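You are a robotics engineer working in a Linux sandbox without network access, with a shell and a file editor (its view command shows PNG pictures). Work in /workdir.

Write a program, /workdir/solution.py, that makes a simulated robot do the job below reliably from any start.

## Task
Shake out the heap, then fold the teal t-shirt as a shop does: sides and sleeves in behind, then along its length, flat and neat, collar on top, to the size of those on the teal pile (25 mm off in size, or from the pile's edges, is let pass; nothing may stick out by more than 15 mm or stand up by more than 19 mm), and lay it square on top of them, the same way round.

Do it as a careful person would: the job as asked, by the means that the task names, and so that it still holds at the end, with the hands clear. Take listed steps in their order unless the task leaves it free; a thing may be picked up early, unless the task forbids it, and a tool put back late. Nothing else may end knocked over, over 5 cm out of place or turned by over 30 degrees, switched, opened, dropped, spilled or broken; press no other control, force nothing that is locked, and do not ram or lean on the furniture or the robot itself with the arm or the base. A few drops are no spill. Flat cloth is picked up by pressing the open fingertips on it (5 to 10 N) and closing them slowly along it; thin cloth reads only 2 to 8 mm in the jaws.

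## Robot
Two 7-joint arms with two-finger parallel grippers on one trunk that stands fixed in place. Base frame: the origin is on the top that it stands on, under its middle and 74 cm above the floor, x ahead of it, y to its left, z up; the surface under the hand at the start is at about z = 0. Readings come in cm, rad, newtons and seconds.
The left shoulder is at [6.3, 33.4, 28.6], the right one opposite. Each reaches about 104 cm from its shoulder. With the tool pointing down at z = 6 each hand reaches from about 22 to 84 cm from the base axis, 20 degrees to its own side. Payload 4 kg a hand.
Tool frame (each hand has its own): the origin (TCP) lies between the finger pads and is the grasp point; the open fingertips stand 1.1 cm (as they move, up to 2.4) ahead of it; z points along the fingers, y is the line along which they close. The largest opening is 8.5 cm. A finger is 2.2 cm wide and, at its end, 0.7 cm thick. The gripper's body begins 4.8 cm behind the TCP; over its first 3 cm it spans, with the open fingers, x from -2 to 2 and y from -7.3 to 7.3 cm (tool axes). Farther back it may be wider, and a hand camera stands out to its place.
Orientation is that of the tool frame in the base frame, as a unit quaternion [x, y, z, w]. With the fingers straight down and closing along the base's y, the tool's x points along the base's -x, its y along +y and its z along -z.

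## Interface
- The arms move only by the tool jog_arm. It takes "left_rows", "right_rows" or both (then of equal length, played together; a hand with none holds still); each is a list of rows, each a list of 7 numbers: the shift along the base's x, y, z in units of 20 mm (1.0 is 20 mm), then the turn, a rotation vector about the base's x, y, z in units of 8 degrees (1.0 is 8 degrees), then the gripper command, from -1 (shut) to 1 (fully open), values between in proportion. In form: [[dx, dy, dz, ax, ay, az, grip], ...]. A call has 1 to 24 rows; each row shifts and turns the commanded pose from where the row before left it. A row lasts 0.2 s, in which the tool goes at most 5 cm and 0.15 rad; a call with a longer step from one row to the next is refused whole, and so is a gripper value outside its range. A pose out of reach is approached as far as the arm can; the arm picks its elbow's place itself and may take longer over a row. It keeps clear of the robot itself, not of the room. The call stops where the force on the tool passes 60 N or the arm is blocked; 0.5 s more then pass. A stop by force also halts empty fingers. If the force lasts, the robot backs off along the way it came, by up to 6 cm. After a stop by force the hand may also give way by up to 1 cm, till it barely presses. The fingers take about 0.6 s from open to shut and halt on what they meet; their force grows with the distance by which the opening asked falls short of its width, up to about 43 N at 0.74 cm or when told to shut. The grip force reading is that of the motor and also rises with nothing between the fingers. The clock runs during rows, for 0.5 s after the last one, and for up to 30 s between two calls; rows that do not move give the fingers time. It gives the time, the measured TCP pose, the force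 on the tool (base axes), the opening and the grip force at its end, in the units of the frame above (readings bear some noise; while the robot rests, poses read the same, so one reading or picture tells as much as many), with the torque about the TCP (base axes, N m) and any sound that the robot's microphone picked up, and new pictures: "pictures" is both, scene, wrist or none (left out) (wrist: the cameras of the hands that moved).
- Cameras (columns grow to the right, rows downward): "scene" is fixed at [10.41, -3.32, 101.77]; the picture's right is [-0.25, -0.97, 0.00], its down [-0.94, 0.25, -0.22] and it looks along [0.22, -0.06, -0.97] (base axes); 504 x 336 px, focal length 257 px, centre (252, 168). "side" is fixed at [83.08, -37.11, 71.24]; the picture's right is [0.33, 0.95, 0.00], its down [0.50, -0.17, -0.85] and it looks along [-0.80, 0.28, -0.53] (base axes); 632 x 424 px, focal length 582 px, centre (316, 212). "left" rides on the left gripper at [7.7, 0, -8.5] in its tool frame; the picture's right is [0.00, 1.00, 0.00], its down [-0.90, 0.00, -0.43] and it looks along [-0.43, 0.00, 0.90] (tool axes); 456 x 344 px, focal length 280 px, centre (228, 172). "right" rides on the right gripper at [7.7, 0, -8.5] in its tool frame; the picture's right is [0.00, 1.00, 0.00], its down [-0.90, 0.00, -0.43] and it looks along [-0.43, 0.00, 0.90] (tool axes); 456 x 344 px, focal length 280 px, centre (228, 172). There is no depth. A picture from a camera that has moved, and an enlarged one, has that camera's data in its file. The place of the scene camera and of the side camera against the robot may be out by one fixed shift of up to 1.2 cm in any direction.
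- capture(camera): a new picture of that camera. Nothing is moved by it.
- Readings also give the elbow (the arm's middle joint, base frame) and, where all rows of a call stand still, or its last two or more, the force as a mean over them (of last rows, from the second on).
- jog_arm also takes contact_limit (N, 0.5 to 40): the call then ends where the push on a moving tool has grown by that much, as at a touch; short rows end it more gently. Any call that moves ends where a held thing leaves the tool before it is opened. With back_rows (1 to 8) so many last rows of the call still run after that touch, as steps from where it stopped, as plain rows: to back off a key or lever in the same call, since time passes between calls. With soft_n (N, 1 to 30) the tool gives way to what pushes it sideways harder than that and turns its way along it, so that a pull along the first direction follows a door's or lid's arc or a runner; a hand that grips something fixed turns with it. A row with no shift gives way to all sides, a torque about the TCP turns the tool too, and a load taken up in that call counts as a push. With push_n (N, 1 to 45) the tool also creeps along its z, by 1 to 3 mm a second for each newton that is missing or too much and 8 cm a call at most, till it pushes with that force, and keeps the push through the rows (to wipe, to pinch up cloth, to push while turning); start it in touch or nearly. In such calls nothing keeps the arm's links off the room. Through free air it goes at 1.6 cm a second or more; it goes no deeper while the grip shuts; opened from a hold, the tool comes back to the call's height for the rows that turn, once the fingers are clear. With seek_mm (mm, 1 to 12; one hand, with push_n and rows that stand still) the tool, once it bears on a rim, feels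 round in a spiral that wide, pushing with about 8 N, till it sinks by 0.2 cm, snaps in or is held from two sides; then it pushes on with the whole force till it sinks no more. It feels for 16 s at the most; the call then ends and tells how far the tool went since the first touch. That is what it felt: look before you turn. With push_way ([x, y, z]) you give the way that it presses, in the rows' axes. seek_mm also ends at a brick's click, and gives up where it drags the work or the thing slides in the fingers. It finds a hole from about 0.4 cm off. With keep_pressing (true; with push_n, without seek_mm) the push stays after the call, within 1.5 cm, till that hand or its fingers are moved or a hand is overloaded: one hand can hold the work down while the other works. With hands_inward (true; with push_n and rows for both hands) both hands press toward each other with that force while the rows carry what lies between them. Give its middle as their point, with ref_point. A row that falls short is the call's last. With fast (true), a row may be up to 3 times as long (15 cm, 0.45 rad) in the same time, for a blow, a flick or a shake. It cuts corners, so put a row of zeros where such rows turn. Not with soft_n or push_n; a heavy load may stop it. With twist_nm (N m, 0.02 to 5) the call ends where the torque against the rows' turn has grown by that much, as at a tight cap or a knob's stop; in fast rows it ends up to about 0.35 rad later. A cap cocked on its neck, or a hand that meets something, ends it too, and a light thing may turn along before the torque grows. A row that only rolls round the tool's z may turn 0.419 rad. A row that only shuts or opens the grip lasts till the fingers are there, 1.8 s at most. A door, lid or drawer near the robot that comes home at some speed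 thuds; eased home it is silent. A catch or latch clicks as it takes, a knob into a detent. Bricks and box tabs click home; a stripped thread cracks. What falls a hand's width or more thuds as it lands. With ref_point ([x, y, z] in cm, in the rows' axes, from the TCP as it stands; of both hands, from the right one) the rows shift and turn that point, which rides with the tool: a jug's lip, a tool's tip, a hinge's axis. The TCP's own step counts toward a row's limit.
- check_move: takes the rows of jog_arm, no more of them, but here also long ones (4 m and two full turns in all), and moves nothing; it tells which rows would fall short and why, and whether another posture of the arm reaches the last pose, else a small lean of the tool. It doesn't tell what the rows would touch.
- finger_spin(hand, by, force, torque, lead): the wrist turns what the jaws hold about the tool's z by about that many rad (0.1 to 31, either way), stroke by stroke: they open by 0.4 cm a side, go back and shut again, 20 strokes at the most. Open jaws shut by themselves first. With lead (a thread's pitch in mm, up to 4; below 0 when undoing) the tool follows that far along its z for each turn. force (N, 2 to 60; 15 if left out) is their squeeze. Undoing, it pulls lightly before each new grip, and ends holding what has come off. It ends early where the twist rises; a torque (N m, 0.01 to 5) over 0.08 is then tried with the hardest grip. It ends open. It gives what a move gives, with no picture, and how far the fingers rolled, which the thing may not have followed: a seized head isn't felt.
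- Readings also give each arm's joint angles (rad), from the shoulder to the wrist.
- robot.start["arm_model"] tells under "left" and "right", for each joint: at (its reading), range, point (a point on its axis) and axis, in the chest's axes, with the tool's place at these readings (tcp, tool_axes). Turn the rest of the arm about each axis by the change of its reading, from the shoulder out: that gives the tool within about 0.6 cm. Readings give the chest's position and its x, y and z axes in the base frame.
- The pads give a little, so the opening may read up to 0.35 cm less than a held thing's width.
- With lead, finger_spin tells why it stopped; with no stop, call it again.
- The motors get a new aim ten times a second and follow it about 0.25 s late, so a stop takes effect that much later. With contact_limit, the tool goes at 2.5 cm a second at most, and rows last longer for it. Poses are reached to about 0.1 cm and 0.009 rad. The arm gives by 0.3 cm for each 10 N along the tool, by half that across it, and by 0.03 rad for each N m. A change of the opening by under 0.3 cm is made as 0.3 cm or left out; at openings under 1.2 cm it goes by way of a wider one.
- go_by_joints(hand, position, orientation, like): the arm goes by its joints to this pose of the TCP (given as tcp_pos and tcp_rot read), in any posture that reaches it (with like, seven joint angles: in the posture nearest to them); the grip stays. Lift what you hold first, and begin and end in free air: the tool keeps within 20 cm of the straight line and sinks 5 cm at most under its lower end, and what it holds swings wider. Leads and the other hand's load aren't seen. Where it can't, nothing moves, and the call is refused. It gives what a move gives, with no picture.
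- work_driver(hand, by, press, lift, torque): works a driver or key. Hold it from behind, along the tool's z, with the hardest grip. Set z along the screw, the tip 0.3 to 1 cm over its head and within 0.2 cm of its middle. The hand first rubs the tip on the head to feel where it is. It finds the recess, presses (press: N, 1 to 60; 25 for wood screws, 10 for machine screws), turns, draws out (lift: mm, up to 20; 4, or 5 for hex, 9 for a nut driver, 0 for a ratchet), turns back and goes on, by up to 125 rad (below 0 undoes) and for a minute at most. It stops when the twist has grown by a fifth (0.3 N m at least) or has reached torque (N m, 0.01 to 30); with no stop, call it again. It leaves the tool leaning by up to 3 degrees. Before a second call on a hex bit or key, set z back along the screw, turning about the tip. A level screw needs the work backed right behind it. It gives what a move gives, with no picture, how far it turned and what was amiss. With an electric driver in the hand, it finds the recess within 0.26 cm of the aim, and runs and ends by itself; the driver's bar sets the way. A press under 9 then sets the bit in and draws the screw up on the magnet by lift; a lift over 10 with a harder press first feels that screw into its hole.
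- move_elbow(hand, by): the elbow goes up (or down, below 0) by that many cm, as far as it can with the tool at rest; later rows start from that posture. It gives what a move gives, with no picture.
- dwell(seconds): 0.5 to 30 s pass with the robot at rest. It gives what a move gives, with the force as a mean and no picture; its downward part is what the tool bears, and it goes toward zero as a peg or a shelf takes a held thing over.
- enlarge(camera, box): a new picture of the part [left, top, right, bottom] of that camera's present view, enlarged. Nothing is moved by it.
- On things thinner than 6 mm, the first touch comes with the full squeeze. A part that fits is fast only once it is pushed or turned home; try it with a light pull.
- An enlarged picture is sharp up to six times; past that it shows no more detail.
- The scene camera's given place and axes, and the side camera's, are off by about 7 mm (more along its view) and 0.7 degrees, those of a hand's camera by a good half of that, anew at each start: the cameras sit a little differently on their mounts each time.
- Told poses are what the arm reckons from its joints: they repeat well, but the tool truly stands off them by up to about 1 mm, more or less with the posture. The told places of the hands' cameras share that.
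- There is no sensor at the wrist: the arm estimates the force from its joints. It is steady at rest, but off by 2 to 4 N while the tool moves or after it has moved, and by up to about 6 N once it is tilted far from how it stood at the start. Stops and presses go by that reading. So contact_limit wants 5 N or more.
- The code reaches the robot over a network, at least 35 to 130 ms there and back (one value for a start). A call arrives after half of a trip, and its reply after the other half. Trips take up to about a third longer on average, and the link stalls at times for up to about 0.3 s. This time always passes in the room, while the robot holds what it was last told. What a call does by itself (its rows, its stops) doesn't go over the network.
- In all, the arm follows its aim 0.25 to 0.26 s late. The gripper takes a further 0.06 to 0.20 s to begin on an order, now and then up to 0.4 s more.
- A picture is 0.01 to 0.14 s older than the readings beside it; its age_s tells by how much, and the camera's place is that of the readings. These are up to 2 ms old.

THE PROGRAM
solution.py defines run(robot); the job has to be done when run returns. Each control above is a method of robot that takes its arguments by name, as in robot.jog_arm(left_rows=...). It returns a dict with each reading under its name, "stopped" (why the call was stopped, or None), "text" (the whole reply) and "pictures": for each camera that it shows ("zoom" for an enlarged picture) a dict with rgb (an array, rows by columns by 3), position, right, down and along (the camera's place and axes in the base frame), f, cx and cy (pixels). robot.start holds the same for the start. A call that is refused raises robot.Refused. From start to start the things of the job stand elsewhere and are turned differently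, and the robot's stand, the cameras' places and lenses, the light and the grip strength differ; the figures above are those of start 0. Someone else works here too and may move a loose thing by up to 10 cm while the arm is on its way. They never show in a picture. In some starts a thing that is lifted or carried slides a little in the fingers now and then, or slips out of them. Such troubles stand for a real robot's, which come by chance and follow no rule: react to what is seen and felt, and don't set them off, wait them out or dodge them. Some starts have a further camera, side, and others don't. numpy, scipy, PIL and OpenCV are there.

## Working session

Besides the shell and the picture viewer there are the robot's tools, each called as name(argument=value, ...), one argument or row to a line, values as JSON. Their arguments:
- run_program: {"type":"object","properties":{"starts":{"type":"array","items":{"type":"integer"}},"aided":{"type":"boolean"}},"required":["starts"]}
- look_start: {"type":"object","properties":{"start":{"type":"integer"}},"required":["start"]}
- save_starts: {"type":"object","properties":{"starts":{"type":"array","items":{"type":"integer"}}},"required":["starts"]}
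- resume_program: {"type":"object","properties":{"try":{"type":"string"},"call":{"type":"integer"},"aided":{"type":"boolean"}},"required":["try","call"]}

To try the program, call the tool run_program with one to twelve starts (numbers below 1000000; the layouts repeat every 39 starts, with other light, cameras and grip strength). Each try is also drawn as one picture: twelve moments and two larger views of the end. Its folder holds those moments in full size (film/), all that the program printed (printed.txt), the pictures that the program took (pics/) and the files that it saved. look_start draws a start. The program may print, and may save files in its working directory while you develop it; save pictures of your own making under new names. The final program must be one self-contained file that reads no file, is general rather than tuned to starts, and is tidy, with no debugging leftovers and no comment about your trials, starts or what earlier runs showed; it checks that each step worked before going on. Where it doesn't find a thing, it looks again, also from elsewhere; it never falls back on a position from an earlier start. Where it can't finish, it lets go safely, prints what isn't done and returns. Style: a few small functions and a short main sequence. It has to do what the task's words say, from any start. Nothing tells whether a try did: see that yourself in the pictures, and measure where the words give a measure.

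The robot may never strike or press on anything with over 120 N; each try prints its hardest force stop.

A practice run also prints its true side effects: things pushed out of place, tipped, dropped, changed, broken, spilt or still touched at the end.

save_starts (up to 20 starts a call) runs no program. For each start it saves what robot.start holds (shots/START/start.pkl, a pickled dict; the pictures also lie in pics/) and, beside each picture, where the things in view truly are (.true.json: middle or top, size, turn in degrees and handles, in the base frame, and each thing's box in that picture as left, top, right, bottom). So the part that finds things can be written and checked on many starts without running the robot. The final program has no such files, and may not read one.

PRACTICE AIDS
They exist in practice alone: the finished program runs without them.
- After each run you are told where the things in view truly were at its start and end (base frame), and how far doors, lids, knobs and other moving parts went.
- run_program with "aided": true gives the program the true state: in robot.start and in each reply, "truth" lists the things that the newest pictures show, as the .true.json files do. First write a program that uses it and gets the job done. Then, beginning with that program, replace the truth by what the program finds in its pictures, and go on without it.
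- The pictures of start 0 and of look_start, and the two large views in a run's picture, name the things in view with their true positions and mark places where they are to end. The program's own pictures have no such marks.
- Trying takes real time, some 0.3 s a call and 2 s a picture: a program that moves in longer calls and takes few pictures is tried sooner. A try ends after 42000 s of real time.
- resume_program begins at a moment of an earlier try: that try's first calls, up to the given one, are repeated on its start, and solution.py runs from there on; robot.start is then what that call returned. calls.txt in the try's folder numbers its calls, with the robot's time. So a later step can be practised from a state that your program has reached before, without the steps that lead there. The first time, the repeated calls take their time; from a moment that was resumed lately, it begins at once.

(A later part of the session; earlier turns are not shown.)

View /workdir/view/a.png

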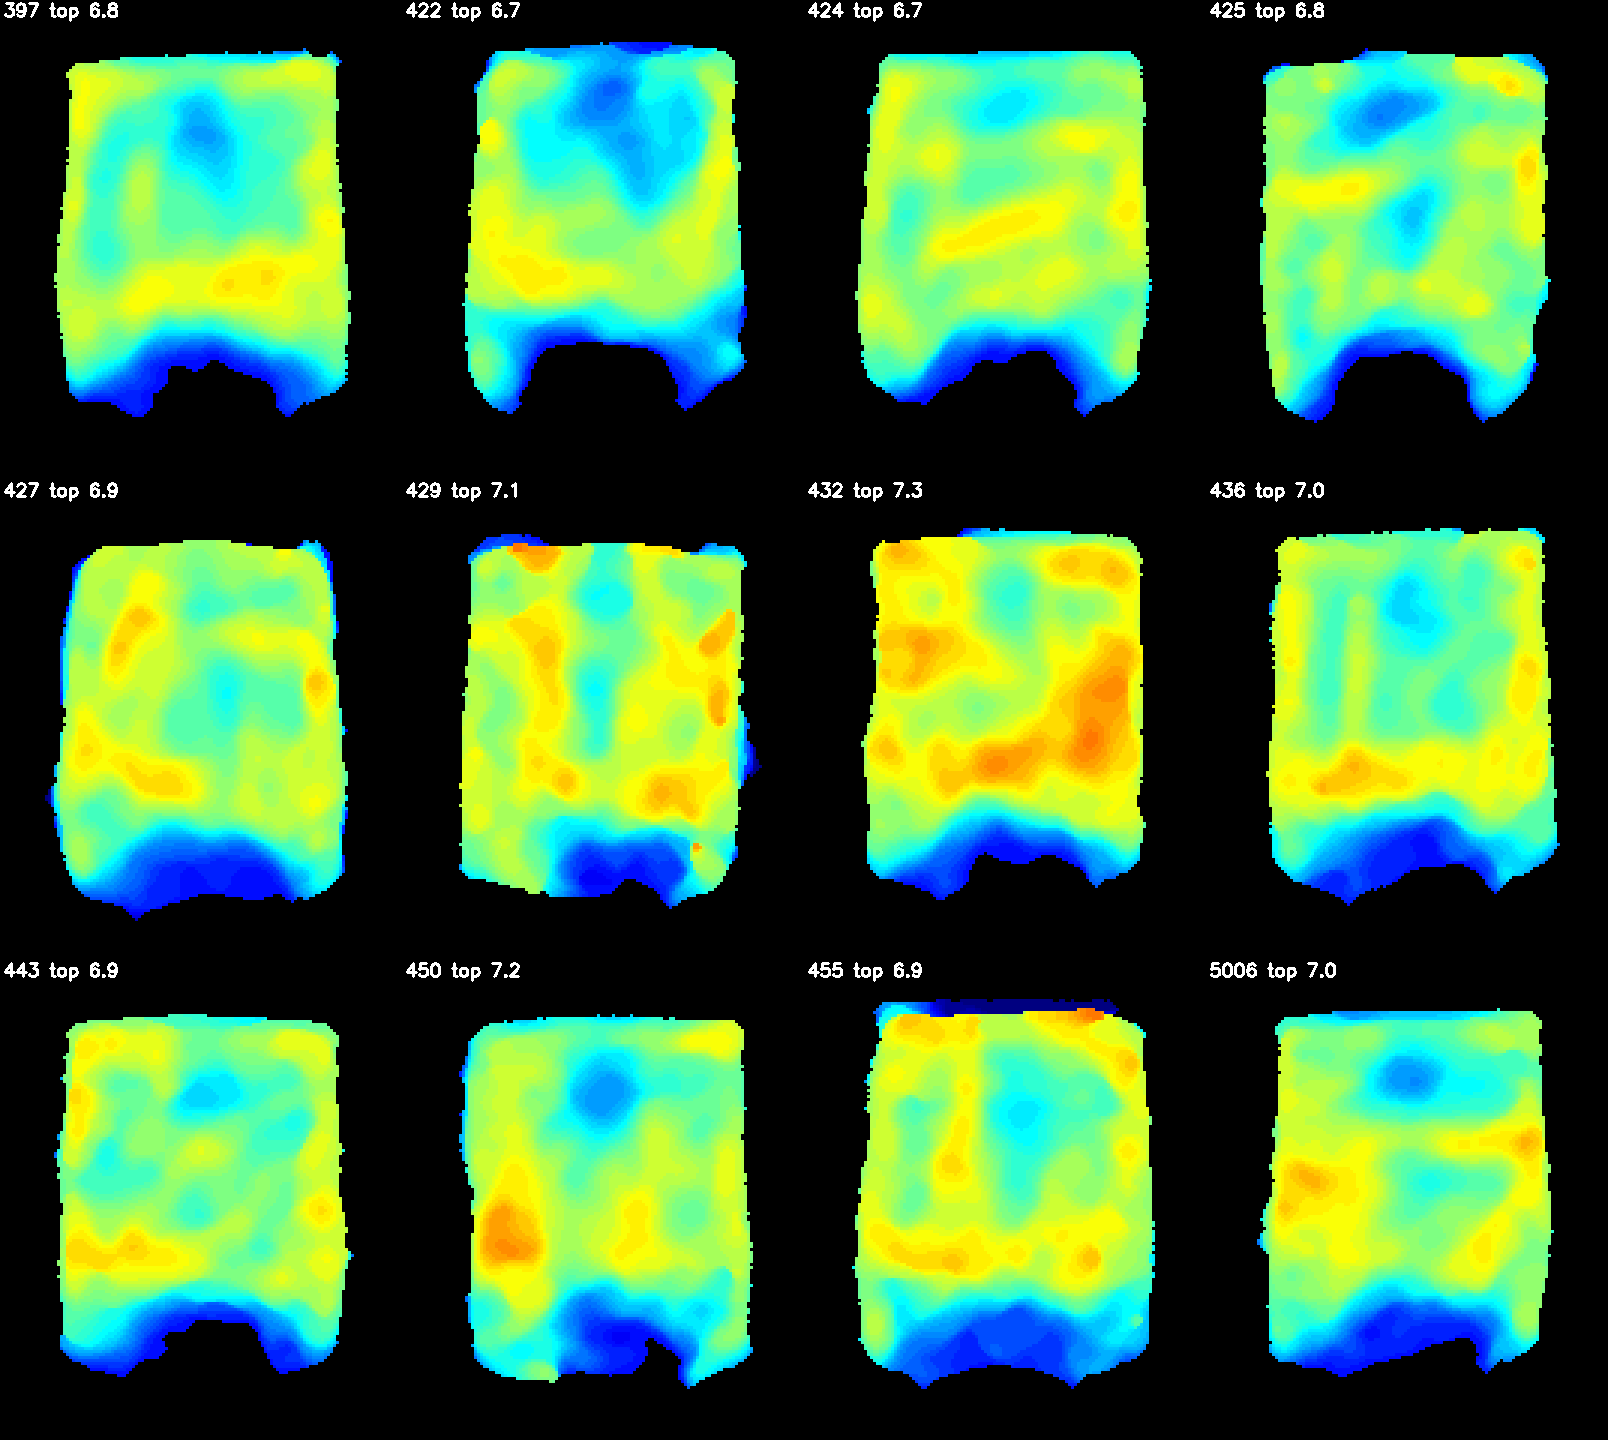

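View /workdir/runs/032_start429/film.png

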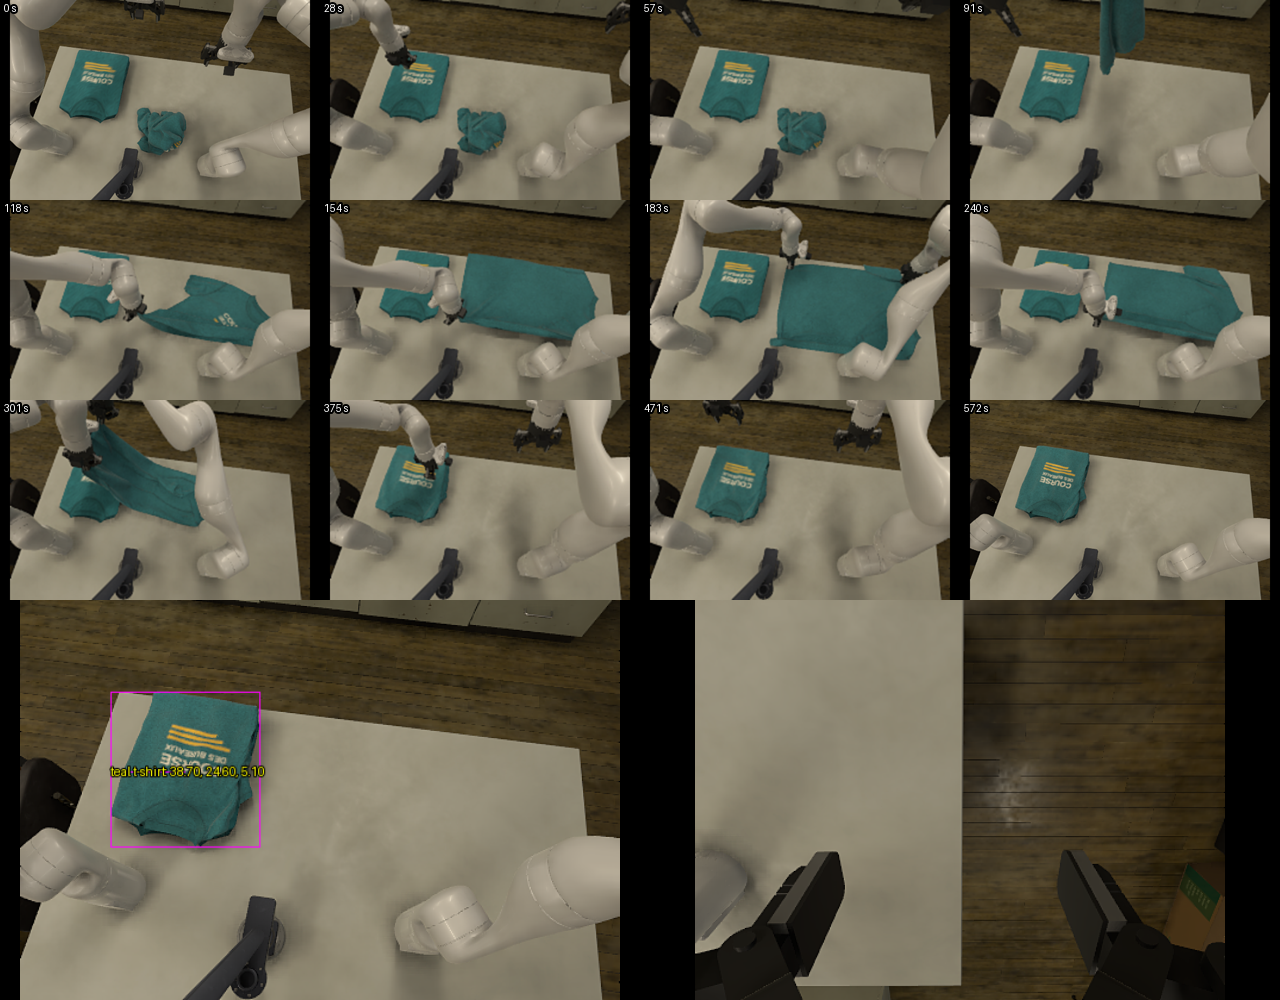

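```bash
cd /workdir && for d in runs/032_*; do echo $d pics: $(ls $d/pics/*_right.png | wc -l) right $(ls $d/pics/*_left.png | wc -l) left; cat $d/printed.txt; cmp $d/solution.py solution.py; done; grep -n "#" solution.py; python -m pyflakes solution.py 2>&1 | head; tail -25 solution.py
```

```text
runs/032_start397 pics: 13 right 29 left
The shirt lies folded on the pile.
runs/032_start422 pics: 13 right 27 left
The shirt lies folded on the pile.
runs/032_start424 pics: 13 right 27 left
The shirt lies folded on the pile.
runs/032_start425 pics: 13 right 29 left
The shirt lies folded on the pile.
runs/032_start427 pics: 13 right 31 left
The shirt lies folded on the pile.
runs/032_start429 pics: 13 right 36 left
Not done: the outline is off by 1.7 cm
runs/032_start432 pics: 13 right 29 left
The shirt lies folded on the pile.
runs/032_start436 pics: 13 right 29 left
The shirt lies folded on the pile.
runs/032_start443 pics: 13 right 31 left
The shirt lies folded on the pile.
runs/032_start450 pics: 13 right 31 left
The shirt lies folded on the pile.
runs/032_start455 pics: 13 right 31 left
The shirt lies folded on the pile.
runs/032_start5006 pics: 13 right 31 left
The shirt lies folded on the pile.
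20:ROUNDS = 4  # how often the job is begun at the most
21:EMPTY = 0.1  # jaws that read less hold nothing
22:CELL, CORNER = 0.3, np.array([0.0, -90.0])  # the grid of a plan
38:# ---------------------------------------------------------------- geometry
142:# ---------------------------------------------------------------- seeing
376:# ---------------------------------------------------------------- moving
587:# ---------------------------------------------------------------- looking round
666:# ---------------------------------------------------------------- shaking out
796:# ---------------------------------------------------------------- folding
892:# ---------------------------------------------------------------- laying it on the pile
930:# ---------------------------------------------------------------- making it neat
991:# ---------------------------------------------------------------- starting over
1028:# ---------------------------------------------------------------- the job
python3.13: No module named pyflakes
    arms.take({"right": (p, pile.heading + 70)}, inward=2 * way(pile.heading), level=pile.top + 1.5)


# ---------------------------------------------------------------- the job

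def run(robot):
    arms, pile = Arms(robot), None
    for _ in range(ROUNDS):
        try:
            if pile:
                take_again(arms, pile)
            else:
                pile = find_pile(arms)
                take_tip(arms, pile, find_heap(arms, pile))
            plan = shake_out(arms, pile)
            plan = fold_first_side(arms, pile, plan)
            plan = fold_second_side(arms, pile, plan)
            lay_on_pile(arms, pile, *check_packet(arms, pile, *fold_length(arms, pile, plan)))
            amiss = faults(tidy(arms, pile), pile)
            break
        except (Trouble, ValueError, robot.Refused) as trouble:
            amiss = [str(trouble)]
    with suppress(Trouble, robot.Refused):
        put_down(arms, pile)
    print("Not done: " + "; ".join(amiss) if amiss else "The shirt lies folded on the pile.")
```

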